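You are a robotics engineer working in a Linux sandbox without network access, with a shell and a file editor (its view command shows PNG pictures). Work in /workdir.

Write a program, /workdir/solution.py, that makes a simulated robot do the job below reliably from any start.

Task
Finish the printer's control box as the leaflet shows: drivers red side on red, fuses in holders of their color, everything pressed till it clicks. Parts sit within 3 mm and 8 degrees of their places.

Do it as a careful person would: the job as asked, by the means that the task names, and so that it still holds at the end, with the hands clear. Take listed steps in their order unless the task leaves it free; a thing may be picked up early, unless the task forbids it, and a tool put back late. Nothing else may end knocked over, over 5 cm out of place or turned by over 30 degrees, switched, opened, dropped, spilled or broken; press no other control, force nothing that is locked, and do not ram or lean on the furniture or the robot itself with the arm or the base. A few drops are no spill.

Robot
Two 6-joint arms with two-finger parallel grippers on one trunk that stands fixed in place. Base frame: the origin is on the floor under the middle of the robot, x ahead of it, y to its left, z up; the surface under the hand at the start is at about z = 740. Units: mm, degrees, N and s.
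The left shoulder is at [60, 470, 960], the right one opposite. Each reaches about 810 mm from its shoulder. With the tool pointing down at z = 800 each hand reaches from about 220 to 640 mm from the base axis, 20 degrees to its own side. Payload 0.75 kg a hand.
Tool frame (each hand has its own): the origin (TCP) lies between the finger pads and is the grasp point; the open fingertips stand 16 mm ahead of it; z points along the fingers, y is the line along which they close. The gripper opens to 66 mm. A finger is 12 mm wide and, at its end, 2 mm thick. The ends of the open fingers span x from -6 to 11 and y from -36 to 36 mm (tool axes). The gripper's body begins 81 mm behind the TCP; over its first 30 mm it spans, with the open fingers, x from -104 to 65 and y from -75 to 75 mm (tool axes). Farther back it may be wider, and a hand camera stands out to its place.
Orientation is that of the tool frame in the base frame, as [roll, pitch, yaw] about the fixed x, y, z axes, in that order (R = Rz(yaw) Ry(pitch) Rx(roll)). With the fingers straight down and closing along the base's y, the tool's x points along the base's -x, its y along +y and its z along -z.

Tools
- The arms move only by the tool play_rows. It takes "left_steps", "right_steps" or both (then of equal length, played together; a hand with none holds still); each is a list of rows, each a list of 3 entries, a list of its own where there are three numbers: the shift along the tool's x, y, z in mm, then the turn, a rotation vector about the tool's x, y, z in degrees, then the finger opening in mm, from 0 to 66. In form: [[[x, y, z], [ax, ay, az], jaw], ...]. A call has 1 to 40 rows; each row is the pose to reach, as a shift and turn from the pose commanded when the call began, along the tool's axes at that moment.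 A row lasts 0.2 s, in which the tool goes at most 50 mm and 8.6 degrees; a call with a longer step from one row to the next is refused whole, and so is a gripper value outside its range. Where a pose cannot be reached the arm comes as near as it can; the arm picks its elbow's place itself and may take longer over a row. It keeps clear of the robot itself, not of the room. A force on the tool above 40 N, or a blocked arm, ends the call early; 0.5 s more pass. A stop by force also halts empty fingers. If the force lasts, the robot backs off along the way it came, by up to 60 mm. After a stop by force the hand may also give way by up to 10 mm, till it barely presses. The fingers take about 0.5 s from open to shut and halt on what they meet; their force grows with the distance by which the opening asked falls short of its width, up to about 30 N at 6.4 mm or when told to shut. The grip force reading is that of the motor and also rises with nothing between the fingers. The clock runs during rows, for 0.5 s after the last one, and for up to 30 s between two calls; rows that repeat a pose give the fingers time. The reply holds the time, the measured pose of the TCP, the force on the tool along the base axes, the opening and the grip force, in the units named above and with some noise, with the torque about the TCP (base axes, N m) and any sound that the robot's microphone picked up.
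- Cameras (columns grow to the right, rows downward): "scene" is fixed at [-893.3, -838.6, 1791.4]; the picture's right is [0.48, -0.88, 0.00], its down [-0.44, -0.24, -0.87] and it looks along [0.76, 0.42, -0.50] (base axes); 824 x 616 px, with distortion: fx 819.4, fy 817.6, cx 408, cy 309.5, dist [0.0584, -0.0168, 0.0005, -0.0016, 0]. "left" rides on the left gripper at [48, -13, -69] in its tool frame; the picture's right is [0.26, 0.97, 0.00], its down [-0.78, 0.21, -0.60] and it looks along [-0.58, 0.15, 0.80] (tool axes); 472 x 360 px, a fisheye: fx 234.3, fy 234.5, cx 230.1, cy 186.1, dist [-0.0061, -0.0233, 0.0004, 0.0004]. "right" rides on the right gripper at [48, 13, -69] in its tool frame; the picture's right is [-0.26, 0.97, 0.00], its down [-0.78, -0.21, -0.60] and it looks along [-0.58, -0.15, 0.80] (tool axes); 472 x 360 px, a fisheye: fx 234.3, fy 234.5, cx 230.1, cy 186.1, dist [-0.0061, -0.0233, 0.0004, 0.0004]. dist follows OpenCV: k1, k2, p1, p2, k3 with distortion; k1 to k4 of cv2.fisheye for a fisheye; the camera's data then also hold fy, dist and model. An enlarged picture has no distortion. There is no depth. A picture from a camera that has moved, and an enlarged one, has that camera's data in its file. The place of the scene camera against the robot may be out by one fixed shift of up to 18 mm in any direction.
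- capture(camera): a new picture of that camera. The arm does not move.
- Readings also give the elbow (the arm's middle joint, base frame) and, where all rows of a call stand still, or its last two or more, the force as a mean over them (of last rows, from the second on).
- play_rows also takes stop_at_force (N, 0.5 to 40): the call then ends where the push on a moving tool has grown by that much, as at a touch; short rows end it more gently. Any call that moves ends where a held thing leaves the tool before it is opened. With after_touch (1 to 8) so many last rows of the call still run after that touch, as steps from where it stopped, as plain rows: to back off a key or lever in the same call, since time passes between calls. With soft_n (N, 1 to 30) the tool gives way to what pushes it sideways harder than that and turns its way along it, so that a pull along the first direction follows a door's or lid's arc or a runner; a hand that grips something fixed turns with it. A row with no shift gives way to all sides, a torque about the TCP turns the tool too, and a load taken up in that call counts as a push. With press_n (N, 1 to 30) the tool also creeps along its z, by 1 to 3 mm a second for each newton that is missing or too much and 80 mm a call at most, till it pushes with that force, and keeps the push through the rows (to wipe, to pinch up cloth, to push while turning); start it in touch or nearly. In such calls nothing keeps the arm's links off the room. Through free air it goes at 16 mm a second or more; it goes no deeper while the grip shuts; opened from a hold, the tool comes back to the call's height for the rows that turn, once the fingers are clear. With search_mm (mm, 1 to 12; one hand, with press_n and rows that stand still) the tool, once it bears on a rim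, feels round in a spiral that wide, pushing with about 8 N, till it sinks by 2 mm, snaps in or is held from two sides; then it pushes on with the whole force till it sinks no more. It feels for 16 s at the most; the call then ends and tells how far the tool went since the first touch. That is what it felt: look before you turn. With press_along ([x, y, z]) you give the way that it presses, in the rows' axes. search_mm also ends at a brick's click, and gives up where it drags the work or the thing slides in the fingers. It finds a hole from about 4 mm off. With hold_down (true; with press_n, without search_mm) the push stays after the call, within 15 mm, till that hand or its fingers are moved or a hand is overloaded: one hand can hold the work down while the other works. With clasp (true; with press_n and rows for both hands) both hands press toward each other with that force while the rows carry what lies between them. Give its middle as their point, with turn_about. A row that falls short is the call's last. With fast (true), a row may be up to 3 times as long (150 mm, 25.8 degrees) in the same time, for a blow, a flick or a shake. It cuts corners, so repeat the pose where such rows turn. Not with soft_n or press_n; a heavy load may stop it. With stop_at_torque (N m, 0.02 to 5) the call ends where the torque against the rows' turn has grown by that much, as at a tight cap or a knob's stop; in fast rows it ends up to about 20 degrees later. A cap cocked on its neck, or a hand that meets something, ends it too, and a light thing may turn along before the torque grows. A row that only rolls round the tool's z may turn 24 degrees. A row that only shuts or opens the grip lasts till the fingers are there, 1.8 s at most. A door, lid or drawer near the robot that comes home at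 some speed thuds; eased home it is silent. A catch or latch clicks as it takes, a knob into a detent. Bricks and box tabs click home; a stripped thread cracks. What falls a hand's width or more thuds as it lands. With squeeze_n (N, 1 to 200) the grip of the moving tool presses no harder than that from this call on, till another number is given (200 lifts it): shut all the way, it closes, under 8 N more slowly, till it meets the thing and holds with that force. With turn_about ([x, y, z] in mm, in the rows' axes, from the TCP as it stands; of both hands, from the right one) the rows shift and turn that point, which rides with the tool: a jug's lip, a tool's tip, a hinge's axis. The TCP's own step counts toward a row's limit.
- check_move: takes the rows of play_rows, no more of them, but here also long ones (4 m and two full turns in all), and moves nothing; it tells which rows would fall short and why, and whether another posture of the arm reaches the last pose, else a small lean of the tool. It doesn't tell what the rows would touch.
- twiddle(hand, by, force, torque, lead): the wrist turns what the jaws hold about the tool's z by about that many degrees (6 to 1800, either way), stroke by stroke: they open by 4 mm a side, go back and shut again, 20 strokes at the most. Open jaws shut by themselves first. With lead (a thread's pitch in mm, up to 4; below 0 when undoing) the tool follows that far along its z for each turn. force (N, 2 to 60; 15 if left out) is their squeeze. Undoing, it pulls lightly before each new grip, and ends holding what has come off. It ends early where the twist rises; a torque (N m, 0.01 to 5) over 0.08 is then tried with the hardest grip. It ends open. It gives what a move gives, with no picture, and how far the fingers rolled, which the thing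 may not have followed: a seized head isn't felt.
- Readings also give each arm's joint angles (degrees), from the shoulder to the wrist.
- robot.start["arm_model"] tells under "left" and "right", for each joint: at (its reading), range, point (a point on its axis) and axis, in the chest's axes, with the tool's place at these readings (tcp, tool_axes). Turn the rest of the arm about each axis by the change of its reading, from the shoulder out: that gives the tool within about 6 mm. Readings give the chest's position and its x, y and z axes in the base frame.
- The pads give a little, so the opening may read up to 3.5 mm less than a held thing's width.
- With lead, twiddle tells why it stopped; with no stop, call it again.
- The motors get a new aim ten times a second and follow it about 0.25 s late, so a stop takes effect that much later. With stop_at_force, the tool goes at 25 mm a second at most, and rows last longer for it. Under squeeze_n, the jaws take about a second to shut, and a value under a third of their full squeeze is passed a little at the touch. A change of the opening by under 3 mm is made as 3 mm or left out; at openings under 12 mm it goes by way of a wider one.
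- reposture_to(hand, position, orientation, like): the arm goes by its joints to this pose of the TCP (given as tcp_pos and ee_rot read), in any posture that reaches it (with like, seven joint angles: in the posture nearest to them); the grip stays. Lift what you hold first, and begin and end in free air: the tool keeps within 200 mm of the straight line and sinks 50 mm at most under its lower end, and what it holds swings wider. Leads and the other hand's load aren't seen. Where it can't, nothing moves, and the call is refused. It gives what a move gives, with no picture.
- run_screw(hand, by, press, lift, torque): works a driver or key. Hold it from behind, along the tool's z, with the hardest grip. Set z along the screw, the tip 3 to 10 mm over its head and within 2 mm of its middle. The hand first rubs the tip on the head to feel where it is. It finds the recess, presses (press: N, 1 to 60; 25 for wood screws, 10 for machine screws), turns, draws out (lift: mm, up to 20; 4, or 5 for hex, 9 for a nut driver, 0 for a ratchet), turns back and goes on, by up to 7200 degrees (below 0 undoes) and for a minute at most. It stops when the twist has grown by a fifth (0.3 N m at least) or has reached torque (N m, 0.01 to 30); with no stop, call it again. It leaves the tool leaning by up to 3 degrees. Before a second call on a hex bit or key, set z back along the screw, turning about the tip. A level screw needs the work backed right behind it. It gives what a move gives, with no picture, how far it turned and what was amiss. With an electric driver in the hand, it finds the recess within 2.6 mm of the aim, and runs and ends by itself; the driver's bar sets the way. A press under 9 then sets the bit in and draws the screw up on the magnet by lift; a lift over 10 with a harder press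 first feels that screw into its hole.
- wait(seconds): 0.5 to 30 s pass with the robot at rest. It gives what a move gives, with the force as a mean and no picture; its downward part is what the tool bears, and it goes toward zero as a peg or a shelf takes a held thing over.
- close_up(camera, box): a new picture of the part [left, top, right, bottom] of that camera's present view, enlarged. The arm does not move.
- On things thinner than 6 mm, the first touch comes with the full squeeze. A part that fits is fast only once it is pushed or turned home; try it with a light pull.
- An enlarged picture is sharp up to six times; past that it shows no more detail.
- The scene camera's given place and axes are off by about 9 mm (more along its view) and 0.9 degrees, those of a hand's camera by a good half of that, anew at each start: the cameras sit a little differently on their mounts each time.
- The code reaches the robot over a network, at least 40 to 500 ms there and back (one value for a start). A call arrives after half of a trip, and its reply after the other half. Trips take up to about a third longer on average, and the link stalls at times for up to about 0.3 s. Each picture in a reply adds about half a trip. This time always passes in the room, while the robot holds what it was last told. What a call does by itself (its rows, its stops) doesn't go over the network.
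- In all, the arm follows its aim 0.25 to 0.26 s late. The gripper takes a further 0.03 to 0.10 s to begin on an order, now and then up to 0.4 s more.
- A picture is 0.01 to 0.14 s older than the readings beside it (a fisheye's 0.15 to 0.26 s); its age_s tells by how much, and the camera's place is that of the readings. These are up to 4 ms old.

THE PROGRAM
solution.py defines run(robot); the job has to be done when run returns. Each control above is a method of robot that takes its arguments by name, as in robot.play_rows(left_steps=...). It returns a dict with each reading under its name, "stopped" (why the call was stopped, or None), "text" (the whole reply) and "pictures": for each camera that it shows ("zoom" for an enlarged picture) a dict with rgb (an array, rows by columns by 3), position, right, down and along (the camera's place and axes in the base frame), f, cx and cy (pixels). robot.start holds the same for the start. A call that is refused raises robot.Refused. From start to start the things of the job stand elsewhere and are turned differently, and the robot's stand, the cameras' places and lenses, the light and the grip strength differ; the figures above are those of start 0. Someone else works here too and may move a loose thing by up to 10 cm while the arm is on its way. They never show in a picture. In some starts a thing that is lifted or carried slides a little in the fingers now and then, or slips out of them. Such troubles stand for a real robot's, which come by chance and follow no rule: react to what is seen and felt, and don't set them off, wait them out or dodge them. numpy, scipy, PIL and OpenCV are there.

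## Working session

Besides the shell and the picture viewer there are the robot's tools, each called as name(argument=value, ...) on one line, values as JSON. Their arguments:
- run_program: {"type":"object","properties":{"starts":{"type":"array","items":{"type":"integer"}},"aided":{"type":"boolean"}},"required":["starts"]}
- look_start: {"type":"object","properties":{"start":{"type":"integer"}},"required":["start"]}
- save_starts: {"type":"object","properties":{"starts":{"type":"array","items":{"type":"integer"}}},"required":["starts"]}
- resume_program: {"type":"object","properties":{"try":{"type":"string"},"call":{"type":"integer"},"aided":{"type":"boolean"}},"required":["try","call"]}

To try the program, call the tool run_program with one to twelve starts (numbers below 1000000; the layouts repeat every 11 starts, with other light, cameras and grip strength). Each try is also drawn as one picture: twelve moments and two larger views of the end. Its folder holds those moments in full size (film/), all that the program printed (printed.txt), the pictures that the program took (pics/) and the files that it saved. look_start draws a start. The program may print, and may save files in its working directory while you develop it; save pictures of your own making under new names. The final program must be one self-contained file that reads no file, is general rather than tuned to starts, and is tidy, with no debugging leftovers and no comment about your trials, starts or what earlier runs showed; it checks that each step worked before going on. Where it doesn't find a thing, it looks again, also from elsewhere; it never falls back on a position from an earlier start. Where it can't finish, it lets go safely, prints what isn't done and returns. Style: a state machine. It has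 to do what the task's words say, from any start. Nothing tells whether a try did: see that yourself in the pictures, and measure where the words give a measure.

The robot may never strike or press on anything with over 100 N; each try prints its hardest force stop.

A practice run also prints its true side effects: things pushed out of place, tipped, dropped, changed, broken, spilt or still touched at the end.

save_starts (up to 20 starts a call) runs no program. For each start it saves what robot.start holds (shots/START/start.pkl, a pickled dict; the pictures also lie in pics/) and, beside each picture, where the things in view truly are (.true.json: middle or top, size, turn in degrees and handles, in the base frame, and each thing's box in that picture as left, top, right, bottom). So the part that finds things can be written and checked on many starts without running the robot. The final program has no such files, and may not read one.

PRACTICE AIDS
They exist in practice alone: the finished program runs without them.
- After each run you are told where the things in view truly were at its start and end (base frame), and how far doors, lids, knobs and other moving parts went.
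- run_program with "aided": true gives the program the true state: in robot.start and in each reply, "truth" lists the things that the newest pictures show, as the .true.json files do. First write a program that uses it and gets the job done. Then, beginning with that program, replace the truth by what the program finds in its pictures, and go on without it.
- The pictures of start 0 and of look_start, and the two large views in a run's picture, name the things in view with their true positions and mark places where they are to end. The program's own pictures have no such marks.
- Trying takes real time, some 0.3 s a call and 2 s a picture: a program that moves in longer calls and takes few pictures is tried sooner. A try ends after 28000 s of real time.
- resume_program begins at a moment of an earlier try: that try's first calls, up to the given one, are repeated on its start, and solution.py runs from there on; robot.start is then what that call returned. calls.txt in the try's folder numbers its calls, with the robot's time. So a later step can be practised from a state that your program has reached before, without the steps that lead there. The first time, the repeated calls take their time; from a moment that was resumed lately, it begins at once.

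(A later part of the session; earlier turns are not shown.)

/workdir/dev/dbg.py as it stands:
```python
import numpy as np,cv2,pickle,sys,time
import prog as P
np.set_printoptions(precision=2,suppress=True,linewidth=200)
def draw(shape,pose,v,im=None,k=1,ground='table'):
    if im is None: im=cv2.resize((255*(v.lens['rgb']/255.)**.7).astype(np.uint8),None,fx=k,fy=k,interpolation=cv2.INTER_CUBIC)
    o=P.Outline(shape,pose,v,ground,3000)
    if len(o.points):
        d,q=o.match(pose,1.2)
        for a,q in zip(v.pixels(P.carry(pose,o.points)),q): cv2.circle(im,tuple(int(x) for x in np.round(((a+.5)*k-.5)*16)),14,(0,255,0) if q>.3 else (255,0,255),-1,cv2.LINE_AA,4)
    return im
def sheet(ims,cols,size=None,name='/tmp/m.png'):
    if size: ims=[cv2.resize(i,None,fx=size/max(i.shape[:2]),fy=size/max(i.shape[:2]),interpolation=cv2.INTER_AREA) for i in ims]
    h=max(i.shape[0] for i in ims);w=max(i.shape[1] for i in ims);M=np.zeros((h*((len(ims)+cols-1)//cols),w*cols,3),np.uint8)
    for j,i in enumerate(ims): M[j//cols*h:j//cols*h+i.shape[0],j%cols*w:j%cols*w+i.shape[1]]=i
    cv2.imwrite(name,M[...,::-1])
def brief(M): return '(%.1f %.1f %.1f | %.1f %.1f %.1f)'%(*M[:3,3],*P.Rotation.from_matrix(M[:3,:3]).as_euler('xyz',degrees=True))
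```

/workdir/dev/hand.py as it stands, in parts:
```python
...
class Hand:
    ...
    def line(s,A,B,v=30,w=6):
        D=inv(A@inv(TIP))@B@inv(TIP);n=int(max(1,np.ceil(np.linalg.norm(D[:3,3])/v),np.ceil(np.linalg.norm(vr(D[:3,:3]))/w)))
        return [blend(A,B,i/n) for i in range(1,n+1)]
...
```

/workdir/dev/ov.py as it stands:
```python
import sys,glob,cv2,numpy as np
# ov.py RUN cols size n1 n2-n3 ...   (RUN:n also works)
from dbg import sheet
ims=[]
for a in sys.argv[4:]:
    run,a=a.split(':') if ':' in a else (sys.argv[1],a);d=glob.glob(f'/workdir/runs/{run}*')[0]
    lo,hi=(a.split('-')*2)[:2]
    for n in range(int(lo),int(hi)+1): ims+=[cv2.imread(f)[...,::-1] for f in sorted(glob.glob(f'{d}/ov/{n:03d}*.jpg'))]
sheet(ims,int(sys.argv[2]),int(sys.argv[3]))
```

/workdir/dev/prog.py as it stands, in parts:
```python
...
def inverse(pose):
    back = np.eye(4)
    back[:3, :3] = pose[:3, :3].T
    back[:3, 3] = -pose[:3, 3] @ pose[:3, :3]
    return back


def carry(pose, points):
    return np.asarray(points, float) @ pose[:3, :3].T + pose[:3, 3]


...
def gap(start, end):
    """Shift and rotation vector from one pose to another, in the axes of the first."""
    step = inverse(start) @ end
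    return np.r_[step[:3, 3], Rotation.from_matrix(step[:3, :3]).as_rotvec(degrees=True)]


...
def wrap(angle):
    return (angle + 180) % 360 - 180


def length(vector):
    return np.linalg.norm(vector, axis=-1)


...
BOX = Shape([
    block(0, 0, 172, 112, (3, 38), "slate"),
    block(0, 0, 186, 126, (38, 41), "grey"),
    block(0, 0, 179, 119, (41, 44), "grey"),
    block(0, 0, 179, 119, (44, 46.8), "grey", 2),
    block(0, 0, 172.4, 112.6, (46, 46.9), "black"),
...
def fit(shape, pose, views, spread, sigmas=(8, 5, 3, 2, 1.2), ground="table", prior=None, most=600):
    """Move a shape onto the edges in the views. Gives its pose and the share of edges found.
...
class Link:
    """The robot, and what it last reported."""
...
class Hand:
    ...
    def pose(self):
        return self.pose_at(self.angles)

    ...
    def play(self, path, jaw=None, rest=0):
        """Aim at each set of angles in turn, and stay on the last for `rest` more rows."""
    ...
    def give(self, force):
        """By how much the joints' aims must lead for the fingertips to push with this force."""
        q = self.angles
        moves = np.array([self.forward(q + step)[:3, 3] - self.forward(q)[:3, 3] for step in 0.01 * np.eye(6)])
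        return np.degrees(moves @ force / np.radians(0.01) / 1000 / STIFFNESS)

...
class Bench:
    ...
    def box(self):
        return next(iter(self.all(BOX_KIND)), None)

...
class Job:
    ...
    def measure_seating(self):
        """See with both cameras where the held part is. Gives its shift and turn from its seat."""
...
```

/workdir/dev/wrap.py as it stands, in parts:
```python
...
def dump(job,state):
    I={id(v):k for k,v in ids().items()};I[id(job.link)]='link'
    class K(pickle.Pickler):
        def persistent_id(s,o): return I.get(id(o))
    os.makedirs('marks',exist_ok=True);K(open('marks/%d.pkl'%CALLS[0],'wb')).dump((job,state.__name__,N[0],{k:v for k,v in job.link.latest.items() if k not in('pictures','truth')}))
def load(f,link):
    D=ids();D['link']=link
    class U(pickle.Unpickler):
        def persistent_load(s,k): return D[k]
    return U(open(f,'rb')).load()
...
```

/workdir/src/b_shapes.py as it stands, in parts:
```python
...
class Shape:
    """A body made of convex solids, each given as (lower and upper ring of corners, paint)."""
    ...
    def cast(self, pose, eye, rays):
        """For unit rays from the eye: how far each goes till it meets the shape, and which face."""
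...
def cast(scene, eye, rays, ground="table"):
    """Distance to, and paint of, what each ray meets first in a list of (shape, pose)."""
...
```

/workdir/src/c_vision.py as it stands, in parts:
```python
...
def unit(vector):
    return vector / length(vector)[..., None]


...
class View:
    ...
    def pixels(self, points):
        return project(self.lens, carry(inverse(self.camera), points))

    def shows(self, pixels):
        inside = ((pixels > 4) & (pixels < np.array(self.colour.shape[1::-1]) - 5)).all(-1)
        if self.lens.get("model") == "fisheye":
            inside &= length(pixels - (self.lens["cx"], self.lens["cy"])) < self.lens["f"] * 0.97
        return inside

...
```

View /tmp/m.png

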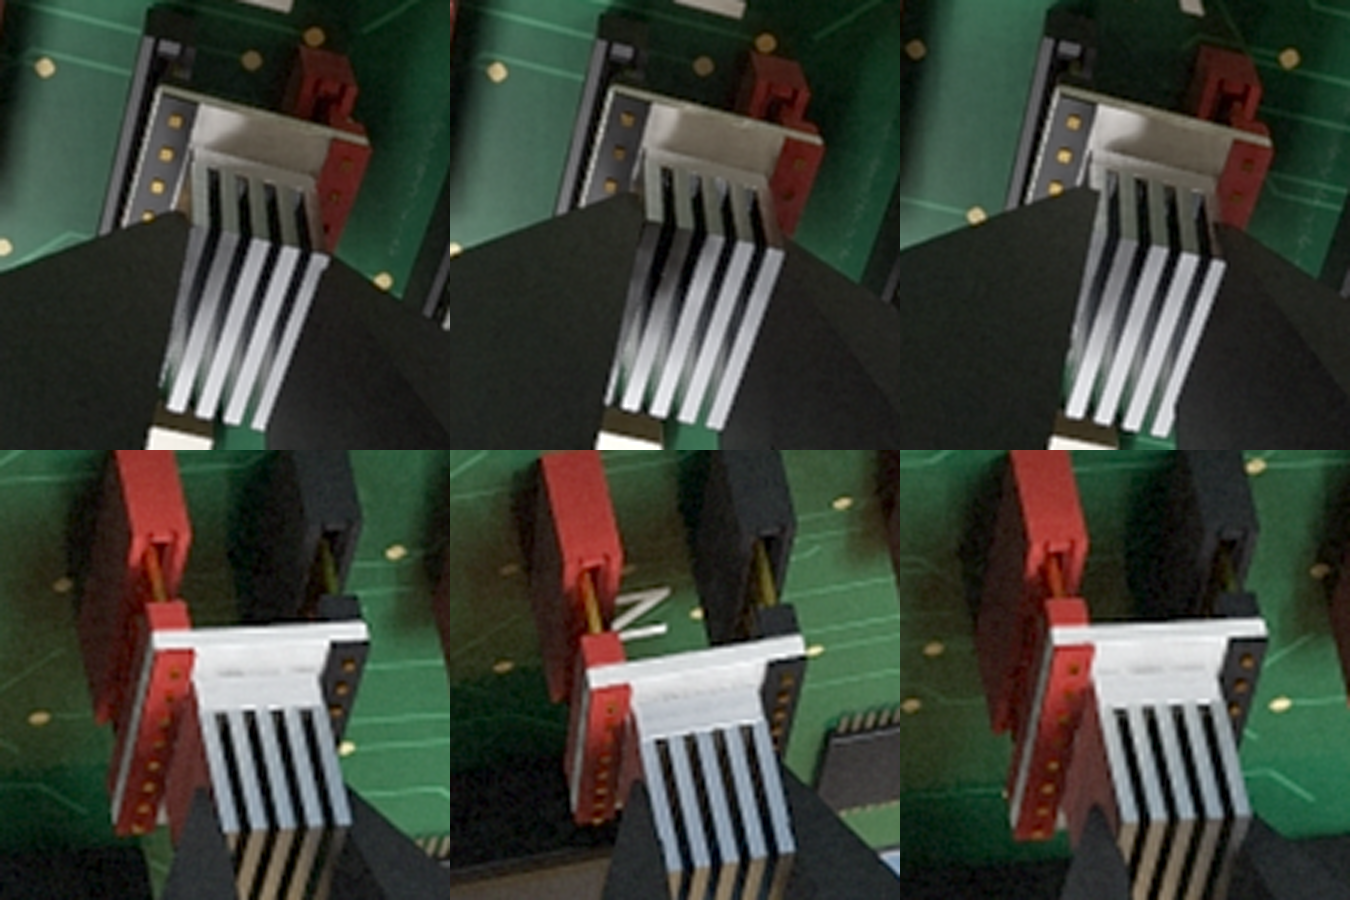

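```bash
cd /workdir
cat > solution.py <<'E'
import sys; sys.path.insert(0,'/workdir/dev')
import wrap, prog as P, numpy as np
def run(robot):
    link=P.Link(robot);job,st,n,link.latest=wrap.load('/workdir/runs/031_start7/marks/337.pkl',link)
    h=job.planner.fitter;box=job.bench.box
    def show(t):
        L=link.latest;print(t,P.gap(box.pose@job.seat,h.pose@h.hold),'F',np.array(L['left_wrist_force'])@box.pose[:3,:3],'lag',(h.aim-h.angles),L.get('heard'))
    def lead(f):
        g=h.give(f);return P.SAG+np.tanh(g/0.1)*P.FRICTION+g
    show('start')
    q=h.angles
    h.play([q+lead(-6*P.UP)],rest=3);show('down 6')
    for L in (1,2,3):
      for s in (-1,1):
        h.play([q+lead(-6*P.UP+s*L*box.pose[:3,0])],rest=3);show('x %d'%(s*L))
    h.play([h.angles+lead(-6*P.UP)],rest=3);show('down 6')
    print(job.measure_seating())
E
```

```text
(no output)
```

resume_program(try="031_start7", call=337)

```text
start 7: the program ran to its end; ended at 865 s after 10 calls; force stops 0; side effects: cb driver2 is still touched; picture: runs/033_start7/film.png
truly, at the start (base frame, mm): control box middle [596.0, 125.0, 784.0], turned 160.0 degrees; stepper driver middle [524.0, -8.0, 747.0], turned -109.0 degrees; stepper driver middle [401.0, 171.0, 747.0], turned -122.0 degrees; stepper driver middle [524.0, 338.0, 747.0], turned 165.0 degrees; stepper driver middle [627.0, 328.0, 747.0], turned -164.0 degrees; red fuse middle [670.0, 422.0, 743.0], turned 114.0 degrees; yellow fuse middle [564.0, 290.0, 743.0], turned -96.0 degrees; box cover middle [599.0, -141.0, 768.0], turned 4.0 degrees; menu knob middle [472.0, -72.0, 749.0], turned 0.0 degrees; fuse rack middle [697.0, 305.0, 746.0], turned -90.0 degrees
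truly, at the end (base frame, mm): control box middle [444.0, 227.0, 784.0], turned 157.0 degrees; stepper driver middle [467.0, 193.0, 802.0], turned 157.0 degrees; stepper driver middle [493.0, 182.0, 802.0], turned 157.0 degrees; stepper driver middle [441.0, 204.0, 800.0], turned 156.0 degrees; stepper driver middle [627.0, 328.0, 747.0], turned -164.0 degrees; red fuse middle [670.0, 422.0, 743.0], turned 114.0 degrees; yellow fuse middle [564.0, 290.0, 743.0], turned -96.0 degrees; box cover middle [599.0, -141.0, 768.0], turned 4.0 degrees; menu knob middle [472.0, -72.0, 749.0], turned 0.0 degrees; fuse rack middle [697.0, 305.0, 746.0], turned -90.0 degrees; leaflet middle [890.0, 193.0, 873.0], turned -91.0 degrees
start [-1.  -0.   4.3  0.3  0.4 -0.2] F [ 1.6  0.2 15. ] lag [ 0.2  0.2  0.1  0.2 -0.7 -0.6] None
down 6 [-0.4 -0.6  3.8 -0.1  0.5 -0.4] F [-1.   0.8 17.9] lag [ 0.2  1.   0.8 -0.1  0.   0.2] None
x -1 [-0.6 -0.6  3.8 -0.1  0.6 -0.5] F [ 1.8  0.9 19.5] lag [ 0.6  1.   0.6  0.4 -0.6  0.3] None
x 1 [ 1.2 -0.2  0.1  0.2  0.  -0. ] F [-6.6  0.9 10.8] lag [-0.4  0.7  0.8 -0.8  1.1  0.1] None
x -2 [ 0.1 -0.6 -0.4 -0.2  0.4 -0.4] F [ 3.   3.1 14.8] lag [ 0.8  0.5  0.4  0.6 -0.6  0.5] None
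x 2 [ 1.  -0.5 -0.1  0.5 -0.1  0.3] F [-5.9 -1.7 11. ] lag [-0.7  0.6  0.9 -0.7  1.4 -0.1] None
x -3 [-0.  -0.4 -1.3  0.1  0.5 -0.8] F [ 2.9  3.3 15.7] lag [ 0.8  0.5  0.   1.1 -0.5  0.1] snap
x 3 [ 2.  -0.3 -1.4  0.3 -0.2  0.1] F [-11.   -1.    9.3] lag [-0.7  0.6  0.9 -1.1  1.8 -0.2] None
down 6 [ 1.5 -0.5 -1.6  0.  -0.  -0.2] F [-1.3  0.9 18.5] lag [ 0.1  0.9  1.   0.1 -0.1  0.1] None
[ 0.1  0.2 -0.2  2.6  1.  -0.2]
```

```bash
cd /workdir; awk '/RELEASE c394/{p=1} p' runs/031_start4/log.txt | cut -c1-170 | grep -v "^ *glide"; echo; awk '/RELEASE c378/{p=1} p' runs/031_start0/log.txt | cut -c1-170 | head -40
```

```text
RELEASE c394 t1047 real1837
CHOOSE c396 t1057 real1853
   plan right fit cover (536.6 -319.7 783.5 | 180.0 -2.5 -159.3) tilt 2 skew 0 w 30 44 slide None
PICK c396 t1057 real1853
   #158 c399 inspect COVER 0.85 (534.7 -317.1 741.8 | -0.2 -0.3 -159.5)
   line_up c402 right miss [0.6 0.5 0.2 0.  0.  0.3]
   close_on c404 right miss [-0.   0.8  0.1 -0.1  0.1  0.3] w 29.3 F [4.2 1.5 5.6]
   #159 c406 measure_hold COVER 0.81 (525.8 -318.9 764.0 | 0.3 -1.9 -159.3)
   measure_hold (-0.3 3.3 42.3 | -179.3 -0.3 -0.5) w 29.3
OFFER c406 t1085 real1893
ALIGN c408 t1101 real1921
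   #160 c410 measure_seat COVER 0.81 (391.1 -149.6 840.6 | -1.0 1.3 -4.5)
   #161 c410 measure_seat COVER 0.72 (392.8 -149.3 840.2 | -1.8 1.3 -4.6)
   #162 c410 fit BOX+ 0.46 (391.9 -147.1 742.5 | -1.1 0.3 -4.2)
   measure_seating c410 [-1.  -4.5 57.   0.2  1.1 -0.3] F [-1.1 -0.7  0.2] hold (-0.7 3.3 42.4 | -179.2 -0.6 -0.4)
   line_up c412 right miss [ 0.8  1.7 -0.2 -0.3  0.  -0.1]
   #163 c414 measure_seat COVER 0.79 (393.2 -147.7 811.0 | -1.6 0.1 -4.1)
   #164 c414 measure_seat COVER 0.74 (394.3 -147.1 810.3 | -2.1 0.4 -4.4)
   #165 c414 fit BOX+ 0.45 (391.7 -147.8 743.7 | -1.7 0.4 -4.5)
   measure_seating c414 [ 1.  -1.8 26.3  0.1 -0.3  0.3] F [ 0.3 -0.8  0.9] hold (-0.4 3.2 42.2 | -179.4 -0.4 -0.4)
   line_up c415 right miss [ 0.4 -0.4  1.1  0.1 -0.1 -0. ]
   #166 c417 measure_seat COVER 0.79 (392.5 -145.8 801.5 | -1.7 0.5 -4.4)
   #167 c417 measure_seat COVER 0.73 (394.0 -145.4 801.2 | -2.2 0.8 -4.7)
   #168 c417 fit BOX+ 0.31 (391.0 -146.1 741.8 | 2.0 0.8 -4.8)
   measure_seating c417 [ 0.7  2.6 18.7 -3.7 -0.3  0.4] F [-0.6 -1.2 -0.3] hold (-0.5 3.2 42.2 | -179.4 -0.4 -0.4)
   line_up c418 right miss [ 0.1 -0.   0.6  0.   0.2  0.1]
   #169 c420 measure_seat COVER 0.79 (391.8 -148.2 800.1 | 2.0 0.6 -5.0)
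   #170 c420 measure_seat COVER 0.70 (393.1 -147.8 799.7 | 1.5 0.9 -5.2)
   #171 c420 fit BOX+ 0.36 (391.4 -147.8 743.9 | -1.9 0.6 -4.6)
   measure_seating c420 [-0.2 -2.2 15.2  3.9  0.  -0.3] F [0.9 0.4 0.7] hold (-0.5 3.2 42.1 | -179.4 -0.5 -0.3)
   line_up c422 right miss [ 0.   0.4  0.1 -0.1  0.1 -0.1]
   #172 c424 measure_seat COVER 0.79 (392.3 -146.5 802.7 | -2.0 0.4 -4.5)
   #173 c424 measure_seat COVER 0.72 (393.4 -146.1 802.0 | -2.5 0.8 -4.8)
   #174 c424 fit BOX+ 0.30 (391.6 -145.8 742.0 | 2.2 0.2 -4.4)
   measure_seating c424 [ 0.6  1.8 19.6 -4.2  0.2 -0.1] F [ 0.4 -0.2  1.2] hold (-0.4 3.3 42.2 | -179.4 -0.4 -0.3)
   line_up c426 right miss [-0.2  0.3  1.   0.1 -0.1 -0.2]
   #175 c428 measure_seat COVER 0.79 (391.2 -148.3 800.1 | 2.3 0.4 -4.3)
   #176 c428 measure_seat COVER 0.72 (392.5 -148.0 799.6 | 1.8 0.7 -4.5)
   #177 c428 fit BOX+ 0.38 (391.4 -147.7 744.0 | -1.9 0.4 -4.5)
   measure_seating c428 [-0.6 -2.4 15.1  4.2 -0.   0.2] F [ 0.9 -0.3  0.3] hold (-0.5 3.2 42.1 | -179.4 -0.5 -0.3)
   line_up c430 right miss [-0.3 -0.3 -0.6 -0.2 -0.1 -0.1]
   #178 c432 measure_seat COVER 0.78 (391.7 -145.7 803.4 | -2.1 0.5 -4.4)
   #179 c432 measure_seat COVER 0.73 (392.7 -145.5 803.0 | -2.6 0.8 -4.6)
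   #180 c432 fit BOX+ 0.35 (390.1 -145.1 742.0 | 2.6 1.4 -5.4)
   measure_seating c432 [ 0.2  2.4 20.4 -4.7 -0.9  1.1] F [1.  0.8 1.3] hold (-0.5 3.3 42.2 | -179.4 -0.4 -0.3)
   line_up c435 right miss [ 0.  -0.5  0.3 -0.   0.  -0.1]
!! align: the cover can't be lined up
END c435 real 2078 {'reposture_to': 2, 'play_rows': 1595, 'capture': 20, 'close_up': 244}

RELEASE c378 t946 real1567
CHOOSE c380 t954 real1582
   plan right fit cover (561.2 -366.1 782.4 | -179.9 0.0 -151.3) tilt 0 skew 0 w 30 44 slide None
PICK c380 t954 real1582
   #134 c383 inspect COVER 0.80 (562.9 -367.9 739.9 | -0.5 -0.2 29.0)
   line_up c384 right miss [ 0.1 -0.4  0.2 -0.2  0.3 -0. ]
   glide miss [0.2 1.1 0.4] dq [ 1 -1  2  1 -1  5]
   close_on c386 right miss [ 0.9 -0.1  0.8 -0.  -0.   0.5] w 29.4 F [ 3.1 -0.2  6.3]
   #135 c388 measure_hold COVER 0.77 (554.5 -371.7 762.3 | -0.2 1.3 29.4)
   measure_hold (-0.6 -2.8 41.7 | 179.8 0.5 179.0) w 29.4
OFFER c388 t973 real1610
ALIGN c390 t986 real1632
   #136 c392 measure_seat COVER 0.68 (443.4 -234.7 840.0 | 0.5 0.4 87.1)
   #137 c392 measure_seat COVER 0.62 (446.3 -236.7 840.3 | 0.8 0.8 87.0)
   #138 c392 fit BOX+ 0.42 (444.6 -230.6 740.4 | -1.4 -0.4 87.9)
   measure_seating c392 [-3.4 -1.4 58.7  2.   0.9 -0.8] F [-1.  -0.8 -0.6] hold (-0.7 -3.0 42.0 | 179.4 0.6 179.2)
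   line_up c393 right miss [ 1.3  0.7  1.7 -0.1  0.1  0.2]
   #139 c395 measure_seat COVER 0.68 (441.8 -232.5 806.8 | -1.0 -0.2 87.8)
   #140 c395 measure_seat COVER 0.69 (444.3 -234.3 806.8 | -0.8 0.0 87.4)
   #141 c395 fit BOX+ 0.47 (444.9 -230.7 741.2 | -1.8 -0.2 88.0)
   measure_seating c395 [-1.7  1.  24.7  0.8  0.  -0.2] F [ 0.5 -0.1  1.6] hold (-0.5 -2.8 41.9 | 179.8 0.4 179.0)
   line_up c398 right miss [ 0.1  0.1  0.5 -0.2 -0.   0.4]
   #142 c400 measure_seat COVER 0.71 (442.8 -230.9 799.7 | -1.6 -0.3 87.6)
   #143 c400 measure_seat COVER 0.67 (445.0 -233.1 799.7 | -1.6 -0.1 87.2)
   #144 c400 fit BOX+ 0.46 (444.5 -230.7 742.0 | -2.0 -0.8 88.4)
   measure_seating c400 [ 0.5 -0.4 16.7  0.4  0.5 -0.7] F [-0.4 -0.6  0.4] hold (-0.6 -2.8 41.9 | 179.8 0.5 179.1)
   line_up c401 right miss [-0.  -0.1 -0.3 -0.1  0.2 -0.2]
   #145 c403 measure_seat COVER 0.68 (442.4 -231.6 801.2 | -1.9 -0.6 88.5)
   #146 c403 measure_seat COVER 0.68 (444.8 -233.6 801.4 | -1.9 -0.3 88.1)
   #147 c403 fit BOX+ 0.42 (444.4 -230.5 741.5 | -1.5 -1.0 88.3)
   measure_seating c403 [-0.1  0.4 18.8 -0.4  0.3  0.3] F [ 0.3 -1.4  0.9] hold (-0.6 -2.8 41.9 | 179.8 0.4 179.1)
   glide miss [-1.4 -1.6 -8.7] dq [ 0 -9 -4  0  7  1]
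PRESS c404 t1021 real1696
   #148 c406 measure_seat COVER 0.69 (444.1 -229.8 790.3 | -2.6 -1.2 88.4)
   #149 c406 measure_seat COVER 0.66 (446.5 -231.7 790.0 | -2.3 -1.0 88.0)
   #150 c406 fit BOX+ 0.48 (443.8 -230.5 741.9 | -1.1 -0.9 88.2)
   measure_seating c406 [ 1.5 -1.2  7.4 -1.5 -0.3  0.2] F [-0.9 -1.2 15. ] hold (-0.8 -2.8 41.8 | 179.6 0.7 179.1)
   c410 heard snap
   #151 c413 measure_seat COVER 0.68 (444.0 -232.0 780.1 | -0.6 -0.1 87.7)
   #152 c413 measure_seat COVER 0.57 (445.9 -234.3 780.4 | -1.0 0.2 88.3)
```

```bash
cd /workdir/dev; python3 ov.py 031_start4 4 380 162 168 031_start0:144 031_start0:150 031_start0:153 031_start0:151-152
```

```text
(no output)
```

View /tmp/m.png

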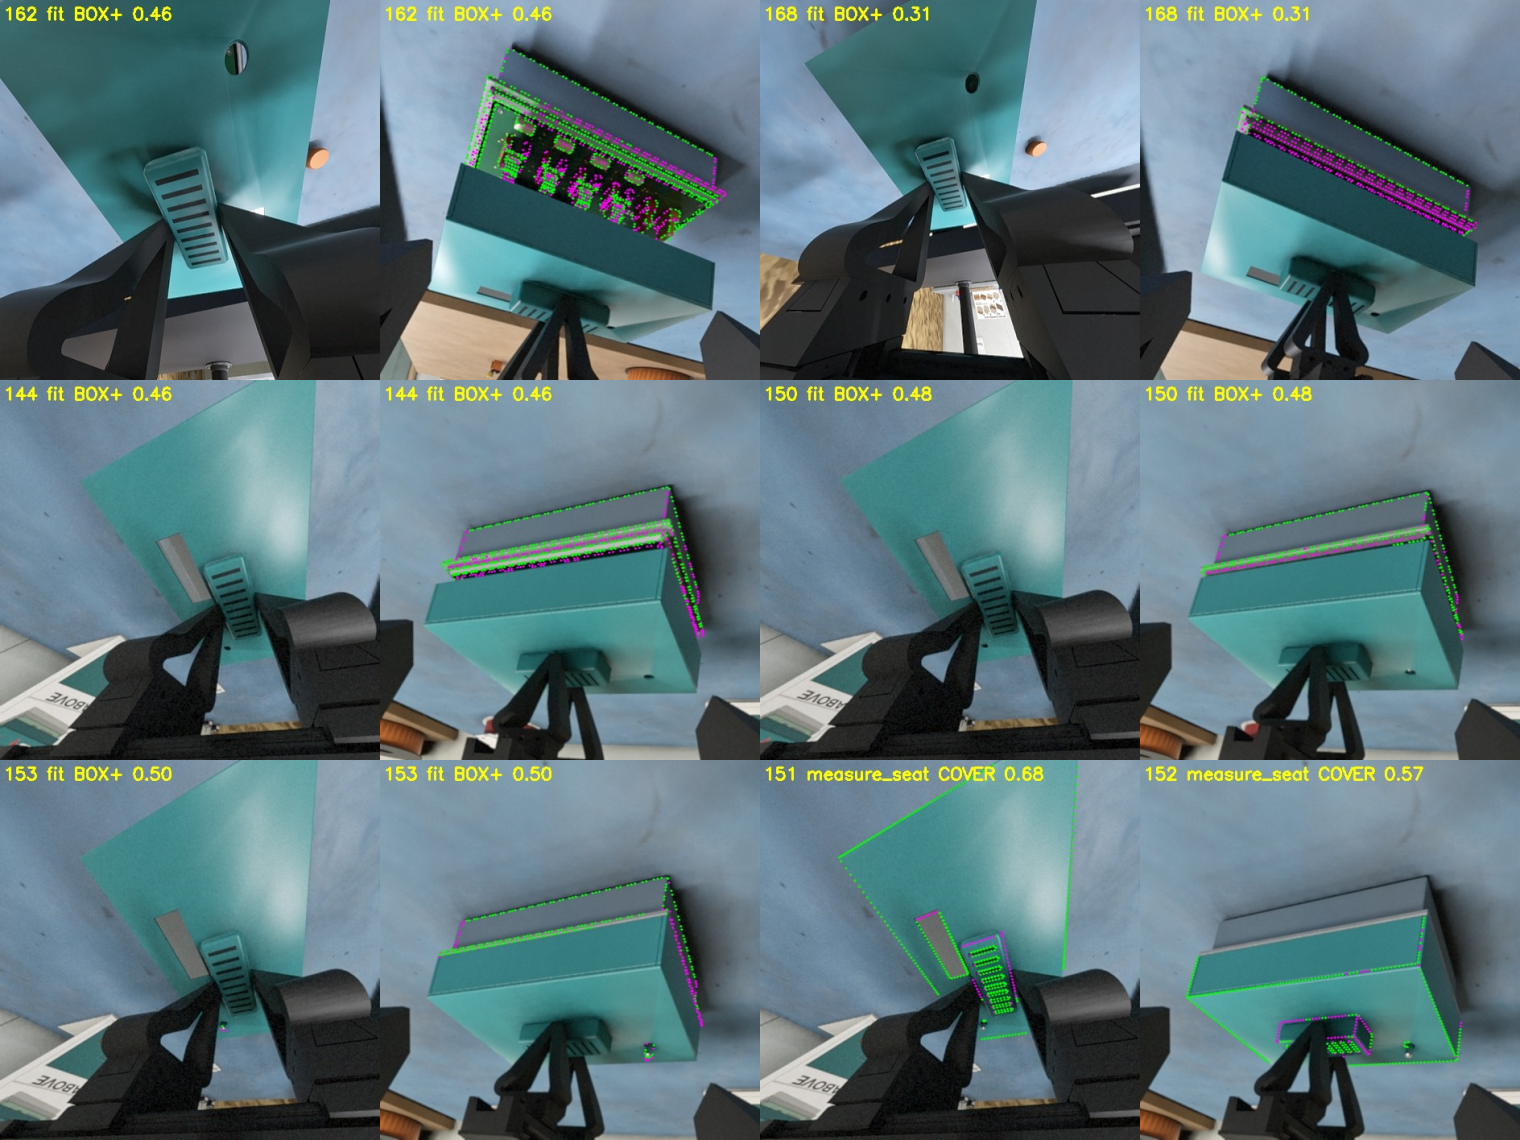

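```bash
cd /workdir; cat src/c_vision.py
```

```text
# ---------------------------------------------------------------------------------------------
# Seeing: finding a model in a picture by its colours, and fitting it to the edges
# ---------------------------------------------------------------------------------------------


def unit(vector):
    return vector / length(vector)[..., None]


def project(lens, points):
    """Pixels of points that are given in the camera's axes."""
    across = length(points[..., :2])[..., None] + 1e-9
    if lens.get("model") == "fisheye":
        angle = np.arctan2(across, points[..., 2:])
        radius = angle * np.polyval([*lens["dist"][::-1], 1], angle ** 2)
    else:
        radius = across / np.maximum(points[..., 2:], 1e-3)
    focal = lens["f"], lens.get("fy", lens["f"])
    return points[..., :2] / across * radius * focal + (lens["cx"] - 0.5, lens["cy"] - 0.5)


class View:
    """A picture, the pose of its camera, and the (shape, pose) pairs that may hide things in it."""

    def __init__(self, picture, camera, screens=()):
        self.lens, self.camera, self.screens = picture, camera, list(screens)
        channels = np.array([[1 / 3, 1, 0.5], [1 / 3, -1, 0.5], [1 / 3, 0, -1]], np.float32)
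        self.colour = cv2.GaussianBlur(picture["rgb"].astype(np.float32), (0, 0), 0.8) @ channels

    @property
    def eye(self):
        return self.camera[:3, 3]

    def move(self, change):
        """Correct the place of the camera, and of its own fingers, which are the first screen."""
        self.camera = change @ self.camera
        self.screens = [(shape, change @ pose) for shape, pose in self.screens[:1]] + self.screens[1:]

    def behind(self, shape, pose):
        """The same view with one more screen."""
        view = copy.copy(self)
        view.screens = self.screens + [(shape, pose)]
        return view

    def pixels(self, points):
        return project(self.lens, carry(inverse(self.camera), points))

    def shows(self, pixels):
        inside = ((pixels > 4) & (pixels < np.array(self.colour.shape[1::-1]) - 5)).all(-1)
        if self.lens.get("model") == "fisheye":
            inside &= length(pixels - (self.lens["cx"], self.lens["cy"])) < self.lens["f"] * 0.97
        return inside

    def sample(self, pixels, blur=0.0):
        colour = cv2.GaussianBlur(self.colour, (0, 0), blur) if blur > 0.7 else self.colour
        return cv2.remap(colour, pixels.astype(np.float32), None, cv2.INTER_LINEAR, None, cv2.BORDER_REPLICATE)

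    def evidence(self, grid):
        """For each paint, from -1 to 1: how much better than what is known it explains each point."""
        pixels = self.pixels(grid)
        colour = self.sample(pixels, 0.35 * np.median(length(np.diff(pixels, axis=1))))
        level = colour[..., :1] + 15
        tone = np.concatenate([np.log(level / 130), colour[..., 1:] / level], -1)
        misfit = np.stack([0.5 * (((tone - mean) / stray) ** 2).sum(-1) + np.log(stray).sum()
                           for mean, stray in zip(TONE, STRAY)]).clip(max=1.0)
        known = cast(self.screens, self.eye, unit(grid - self.eye).reshape(-1, 3))[1].reshape(grid.shape[:2])
        ground = np.full(known.shape, np.inf)
        for paint in np.unique(known):
            near = cv2.dilate((known == paint).astype(np.uint8), np.ones((3, 3))) > 0
            ground[near] = np.minimum(ground, misfit[paint])[near]
        clear = self.shows(pixels) & (cv2.dilate((known == PAINT["hidden"]).astype(np.uint8), np.ones((3, 3))) == 0)
        return ((ground - misfit) / 3).clip(-1, 1).astype(np.float32) * clear


class Outline:
    """Points along those edges of a posed shape that a view shows."""

    def __init__(self, shape, pose, view, ground, most):
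        front = (shape.normal @ carry(inverse(pose), view.eye) > shape.offset)[shape.beside]
        wanted = np.where(shape.smooth, front[:, 0] != front[:, 1], front.any(1))
        wanted &= shape.paint[shape.beside[:, 0]] != PAINT["hidden"]
        wanted &= (carry(inverse(view.camera) @ pose, shape.edges)[..., 2] > 5).all(1)
        edge = np.flatnonzero(wanted)
        ends = view.pixels(carry(pose, shape.edges[edge]))
        count = np.minimum(length(ends[:, 1] - ends[:, 0]) / 4 + 0.6, 400).astype(int)
        share = (np.arange(count.sum()) - np.repeat(count.cumsum() - count, count) + 0.5) / np.repeat(count, count)
        edge = np.repeat(edge, count)
        along = shape.edges[edge, 1] - shape.edges[edge, 0]
        points = shape.edges[edge, 0] + along * share[:, None]
        keep = np.flatnonzero(view.shows(view.pixels(carry(pose, points))))
        keep = keep[np.linspace(0, len(keep) - 1, min(len(keep), most)).astype(int)]
        edge, along, points = edge[keep], along[keep] @ pose[:3, :3].T, points[keep]

        world = carry(pose, points)
        depth = length(world - view.eye)
        aside = unit(np.cross(world - view.eye, along)) * (0.8 * depth / view.lens["f"])[:, None]
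        tangent = unit(view.pixels(world + 0.01 * unit(along)) - view.pixels(world))
        normal = tangent[:, ::-1] * (1, -1)
        normal *= np.sign(((view.pixels(world + aside) - view.pixels(world)) * normal).sum(1))[:, None]
        rays = unit(np.r_[world + aside, world - aside] - view.eye)
        reach, face = (found.reshape(2, -1) for found in shape.cast(pose, view.eye, rays))
        screened = cast(view.screens, view.eye, rays)[0].reshape(2, -1)
        paint = np.where(np.isfinite(reach), shape.paint[face], PAINT[ground])
        paint[screened < reach] = PAINT["any"]
        same = paint[0] == paint[1]
        seen = ((shape.solid[face] == shape.solid[shape.beside[edge, 0]]) & np.isfinite(reach)).any(0)
        seen &= (reach.min(0) > depth * (1 - 5 / view.lens["f"]) - 0.25) & (screened > depth).all(0)
        seen &= (paint != PAINT["hidden"]).all(0)
        seen &= ~(same & ((shape.normal[face[0]] * shape.normal[face[1]]).sum(1) > 0.9))
        self.view, self.points, self.normal = view, points[seen], normal[seen]
        self.sign, self.weight = CONTRAST[paint[0], paint[1]][seen], np.where(same, 0.25, 1.0)[seen]

    def strength(self, slope):
        """How strongly these colour steps across each point speak for its edge."""
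        slope, sign = slope * (1, 0.8, 0.8), self.sign[:, None]
        right = np.where(sign == 0, 0.6 * np.abs(slope), np.maximum(slope * sign, 0))
        return np.maximum(length(right) - 1.5 * length(np.maximum(-slope * sign, 0)), 0)

    def match(self, pose, sigma):
        """For each point: how many pixels off the likeliest edge lies, and how good that edge is."""
        reach = int(2.5 * sigma) + 4
        steps = np.arange(-reach, reach + 1)
        line = self.view.pixels(carry(pose, self.points))[:, None] + steps[:, None] * self.normal[:, None]
        aside = self.normal[:, None, ::-1] * (1.5, -1.5)
        colour = sum(self.view.sample(line + aside * i) for i in (-1, 0, 1)) / 3
        strength = self.strength(colour[:, 2:] - colour[:, :-2])
        before, here, after = strength[:, :-2], strength[:, 1:-1], strength[:, 2:]
        peak = (here > before) & (here >= after)
        off = steps[2:-2] + np.where(peak, 0.5 * (before - after) / np.minimum(before - 2 * here + after, -1e-6), 0)
        quality = peak * here ** 2 / (here ** 2 + 81) * np.exp(-0.5 * (off / sigma) ** 2)
        return off[np.arange(len(off)), quality.argmax(1)], quality.max(1)

    def likely_shifts(self, pose, slack, count):
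        """The poses, shifted across the line of sight by up to `slack`, at which the edges suit best."""
        points = carry(pose, self.points)
        centre = points.mean(0)
        grid = facing_grid(self.view.eye, centre, slack / 20, 20)
        moves = self.view.pixels(grid) - self.view.pixels(centre)
        blur = max(length(moves[20, 21]), 1.2)
        pixels, across = self.view.pixels(points)[:, None] + moves.reshape(-1, 2), self.normal[:, None] * blur
        step = self.strength(self.view.sample(pixels + across, blur) - self.view.sample(pixels - across, blur))
        score = (self.weight @ (step / (step + 15))).reshape(grid.shape[:2]).astype(np.float32)
        tops = score == cv2.dilate(score, np.ones((3, 3)))
        return [shift(*point - centre) @ pose for point in grid[tops][np.argsort(-score[tops])[:count]]]


def fit(shape, pose, views, spread, sigmas=(8, 5, 3, 2, 1.2), ground="table", prior=None, most=600):
    """Move a shape onto the edges in the views. Gives its pose and the share of edges found.

    `spread` tells how far, along and about its own axes, it may lie from `prior`.
    """
    prior = pose if prior is None else prior
    stiffness = np.diag(1.0 / np.square(spread))
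    for sigma in sigmas:
        outlines = [Outline(shape, pose, view, ground, most) for view in views]
        outlines = [outline for outline in outlines if len(outline.points)]
        for _ in range(2):
            normal, pull = stiffness.copy(), -stiffness @ gap(prior, pose)
            for outline in outlines:
                off, quality = outline.match(pose, sigma)
                pixels = outline.view.pixels(carry(pose, outline.points + 0.1 * np.eye(4, 3, -1)[:, None]))
                slope = ((pixels[1:] - pixels[0]) * outline.normal).sum(-1).T / 0.1
                slope = np.c_[slope, np.radians(np.cross(outline.points, slope))]
                weight = outline.weight * quality / (2 * sigma) ** 2
                normal += slope.T @ (slope * weight[:, None])
                pull += slope.T @ (weight * off)
            pose = pose @ nudge(np.linalg.solve(normal, pull))
    found = sum(outline.match(pose, sigmas[-1])[1] @ outline.weight for outline in outlines)
    return pose, found / (sum(outline.weight.sum() for outline in outlines) + 10)


def best_fit(shape, guesses, views, spread, ground="table", prior=None, sigmas=(8, 5, 3, 2, 1.2)):
    """Fit from several first guesses, and polish the one that suits best."""
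    tried = [fit(shape, guess, views, spread, sigmas, ground, prior, 250) + (guess,) for guess in guesses]
    pose, _, guess = max(tried, key=lambda one: one[1])
    return fit(shape, pose, views, spread, (2, 1.2, 1.2), ground, guess if prior is None else prior, 1500)


def facing_grid(eye, centre, cell, half):
    """A square grid of points round `centre`, across the line of sight."""
    sight = unit(centre - eye)
    across = unit(np.cross(sight, np.eye(3)[np.abs(sight).argmin()]))
    steps = np.arange(-half, half + 1) * cell
    return centre + steps[None, :, None] * across + steps[:, None, None] * np.cross(sight, across)


def colour_fit(shape, pose, view):
    """The share of a posed shape, as far as it is in sight, that has the right colours."""
    grid = facing_grid(view.eye, carry(pose, shape.middle), shape.radius / 28, 28)
    evidence, rays = view.evidence(grid).reshape(len(PAINT), -1), unit(grid - view.eye).reshape(-1, 3)
    depth, face = shape.cast(pose, view.eye, rays)
    seen = np.flatnonzero((depth < cast(view.screens, view.eye, rays)[0]) & view.shows(view.pixels(grid)).ravel())
    return evidence[shape.paint[face[seen]], seen].sum() / (len(seen) + 100)


def likely_poses(shape, view, centre, slack, attitudes, count):
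    """Try each attitude at all places within `slack` of `centre`; give the poses that suit best."""
    cell, half = shape.radius / 15, 15
    spare = int(slack / cell) + 1
    grid = facing_grid(view.eye, centre, cell, half + spare)
    windows = np.lib.stride_tricks.sliding_window_view(view.evidence(grid), (2 * spare + 1,) * 2, (1, 2))
    rays = unit(grid[spare:-spare, spare:-spare] - view.eye).reshape(-1, 3)
    found = []
    for attitude in attitudes:
        pose = placed(attitude, centre) @ shift(*-shape.middle)
        depth, face = shape.cast(pose, view.eye, rays)
        hit = np.flatnonzero(np.isfinite(depth))
        score = windows[(shape.paint[face[hit]], *np.divmod(hit, 2 * half + 1))].sum(0)
        row, column = np.unravel_index(score.argmax(), score.shape)
        found.append((score.max(), shift(*grid[row + half, column + half] - centre) @ pose))
    return [pose for _, pose in sorted(found, key=lambda one: -one[0])[:count]]


def peaks(evidence, grid, size, count):
    """The points of a grid at which the evidence forms a patch of about this radius."""
    sigma = 0.45 * size / length(grid[0, 1] - grid[0, 0])
    patch = cv2.GaussianBlur(evidence.clip(0), (0, 0), sigma)
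    patch -= cv2.GaussianBlur(patch, (0, 0), 3 * sigma)
    tops = (patch == cv2.dilate(patch, np.ones((int(4 * sigma) | 1,) * 2))) & (patch > 0.08)
    return grid[tops][np.argsort(-patch[tops])[:count]]


def landed(shape, pose, eye, scene):
    """Slide a pose along the line of sight till it rests on the table or on a thing of the scene."""
    sight = unit(carry(pose, shape.middle) - eye)
    pose = shift(*sight * (TABLE - carry(pose, shape.corners)[:, 2].min()) / sight[2]) @ pose
    while scene and clearance(solid_hull(shape, pose), scene) < -3:
        pose = shift(*-sight) @ pose
    return pose


def recognise(shape, view, guesses, spread, slack=np.inf):
    """Fit each guess and then poses near the best. Gives the pose, and from 0 to 1 how well it agrees."""
    sight = carry(guesses[0], shape.middle) - view.eye
    reach = min(shape.radius / 12, slack / 4)
    sigmas = np.geomspace(max(reach * view.lens["f"] / length(sight), 2), 1.2, 5)

    def tried(guess, prior):
        pose, edges = fit(shape, guess, [view], spread, sigmas, prior=prior, most=300)
        return edges + 0.5 * colour_fit(shape, pose, view), pose, prior

    best = max((tried(guess, guess) for guess in guesses), key=lambda one: one[0])
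    for _ in range(3):
        merit, pose, prior = best
        ways = 1.5 * reach * np.r_[pose[:3, :2].T, [3 * unit(sight)]]
        near = [shift(*way) @ placed(prior, pose[:3, 3]) for way in np.r_[ways, -ways]]
        best = max(best, *(tried(guess, prior) for guess in near), key=lambda one: one[0])
        if best[0] < merit + 0.02:
            break
    pose, edges = fit(shape, best[1], [view], np.maximum(spread, 3), (2, 1.2, 1.2), prior=best[2], most=1500)
    return pose, edges if shape.large else (2 * edges + colour_fit(shape, pose, view)) / 3


def follow(shape, pose, view, slack, swing=4.0, attitudes=()):
    """Find a thing again within `slack` and `swing` of a pose, or turned as one of `attitudes`."""
    guesses = [pose] + likely_poses(shape, view, carry(pose, shape.middle), slack, [pose, *attitudes], 4)
    outline = Outline(shape, pose, view, "table", 250)
    if len(outline.points):
        guesses += outline.likely_shifts(pose, slack, 4)
    return recognise(shape, view, guesses, (slack / 2,) * 3 + (swing,) * 3, slack)


def levelled(pose):
    return shift(*pose[:3, 3]) @ turn(z=heading(pose[:, 0]))
```

```bash
cd /workdir/dev; cat > rim.py <<'E'
import wrap,dbg,prog as P,numpy as np,cv2,glob,pickle
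B=P.Shape([s for i,s in enumerate(P.BOX.solids) if i>=5])
maps={};n=0
du=np.arange(-4,14,.1);zz=np.arange(30,58,.1)
out=[]
for f in sorted(glob.glob('/workdir/runs/031_start*/rec/*.pkl')):
    fn,c,a,k,r=wrap.load(f,None)
    if fn!='follow' or a[0].radius<100 or a[0] is P.COVER or r[1]<.55 or c not in('inspect','calibrate'): continue
    v=a[2];X,s=P.fit(B,r[0],[v],(3,3,3,2,2,2),(2,1.2,1.2),'any',most=1500)
    e=P.carry(P.inverse(X),v.eye);d=np.linalg.norm(e-(0,0,47))
    g=v.colour[...,0];gy,gx=np.gradient(g)
    for side,(ax,sg,half,L) in enumerate([(0,1,84,45),(0,-1,84,45),(1,1,54,70),(1,-1,54,70)]):
        t=np.linspace(-L,L,30);U,Z,T=np.meshgrid(du,zz,t);pts=np.zeros(U.shape+(3,));pts[...,ax]=sg*(half+U);pts[...,1-ax]=T;pts[...,2]=Z
        px=v.pixels(P.carry(X,pts.reshape(-1,3))).reshape(U.shape+(2,))
        ok=v.shows(px[140,90])
        W=P.carry(X,pts[140,90]);ok&=P.cast(v.screens,v.eye,P.unit(W-v.eye))[0]>P.length(W-v.eye)
        if ok.sum()<12: continue
        px=px[:,:,ok].reshape(-1,ok.sum(),2)
        m=np.concatenate([cv2.remap(g,p.astype('f'),None,cv2.INTER_LINEAR) for p in np.array_split(px,4)]).mean(1).reshape(U.shape[:2])
        ang=np.degrees(np.arctan2(sg*e[ax]-half-5,e[2]-44))
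        out.append((side,ang,d,v.lens['f']/d,m,f))
pickle.dump(out,open('/tmp/rim.pkl','wb'));print(len(out))
E
OMP_NUM_THREADS=1 python3 rim.py; python3 - <<'E'
import pickle,numpy as np,cv2
out=pickle.load(open('/tmp/rim.pkl','rb'))
ims=[]
for sides in((0,1),(2,3)):
  o=[x for x in out if x[0] in sides]
  acc=np.zeros((280,180));w=0
  angs=np.array([x[1] for x in o])
  for s,a,d,res,m,f in o:
    gy,gx=np.gradient(cv2.GaussianBlur(m,(0,0),1));g=np.hypot(gx,gy)*10
    k=1/(np.abs(angs-a)<10).sum()
    acc+=k*g/(g+15);w+=k
  print(np.sort(angs).round())
  acc/=w;acc=(acc-acc.min())/(acc.max()-acc.min())
  im=cv2.resize((255*acc[::-1]**1.5).astype(np.uint8),None,fx=3.5,fy=3.5);im=cv2.cvtColor(im,8)
  for u in range(-4,14): cv2.line(im,(int((u+4)*35),965),(int((u+4)*35),980),(0,255,0));cv2.putText(im,str(u),(int((u+4)*35)+2,960),0,.5,(0,255,0))
  for z in range(30,58): y=int((57.95-z)*35);cv2.line(im,(0,y),(15,y),(0,255,0));cv2.putText(im,str(z),(16,y+5),0,.5,(0,255,0))
  ims.append(im)
cv2.imwrite('/tmp/m.png',np.hstack(ims))
E
```

```text
218
[-63. -62. -61. -60. -59. -59. -59. -58. -58. -57. -56. -56. -55. -54.
 -54. -54. -53. -52. -52. -52. -51. -50. -47. -47. -47. -47. -47. -47.
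 -46. -46. -45. -44. -44. -44. -44. -44. -43. -42. -42. -41. -40. -40.
 -39. -36. -34. -34. -33. -32. -31. -30. -30. -29. -29. -27. -27. -26.
 -26. -25. -25. -22. -21. -20. -19. -18. -17. -16. -14. -13. -13. -12.
 -12.  -9.  -9.  -3.  -3.  -2.  -1.  -1.   6.   7.   7.   7.   7.   8.
   9.   9.   9.   9.  11.  11.  12.  12.  15.  18.  20.  20.  21.  21.
  24.  29.  29.  34.  35.  35.  37.  38.  39.  39.  43.  45.]
[-69. -67. -65. -63. -63. -62. -62. -61. -61. -60. -60. -60. -60. -60.
 -59. -59. -59. -59. -59. -59. -58. -58. -57. -56. -56. -55. -54. -54.
 -50. -49. -49. -49. -46. -45. -45. -42. -42. -42. -42. -41. -40. -37.
 -36. -29. -28. -24. -23. -21. -19. -19. -19. -18. -17. -16. -14. -12.
 -11. -11. -10.  -9.  -7.  -7.  -6.  -0.  10.  12.  14.  16.  16.  20.
  24.  26.  27.  29.  29.  30.  31.  33.  34.  35.  36.  38.  38.  39.
  39.  41.  42.  43.  44.  45.  45.  45.  46.  46.  47.  48.  48.  48.
  49.  49.  50.  50.  51.  51.  51.  53.  57.  60.]
```

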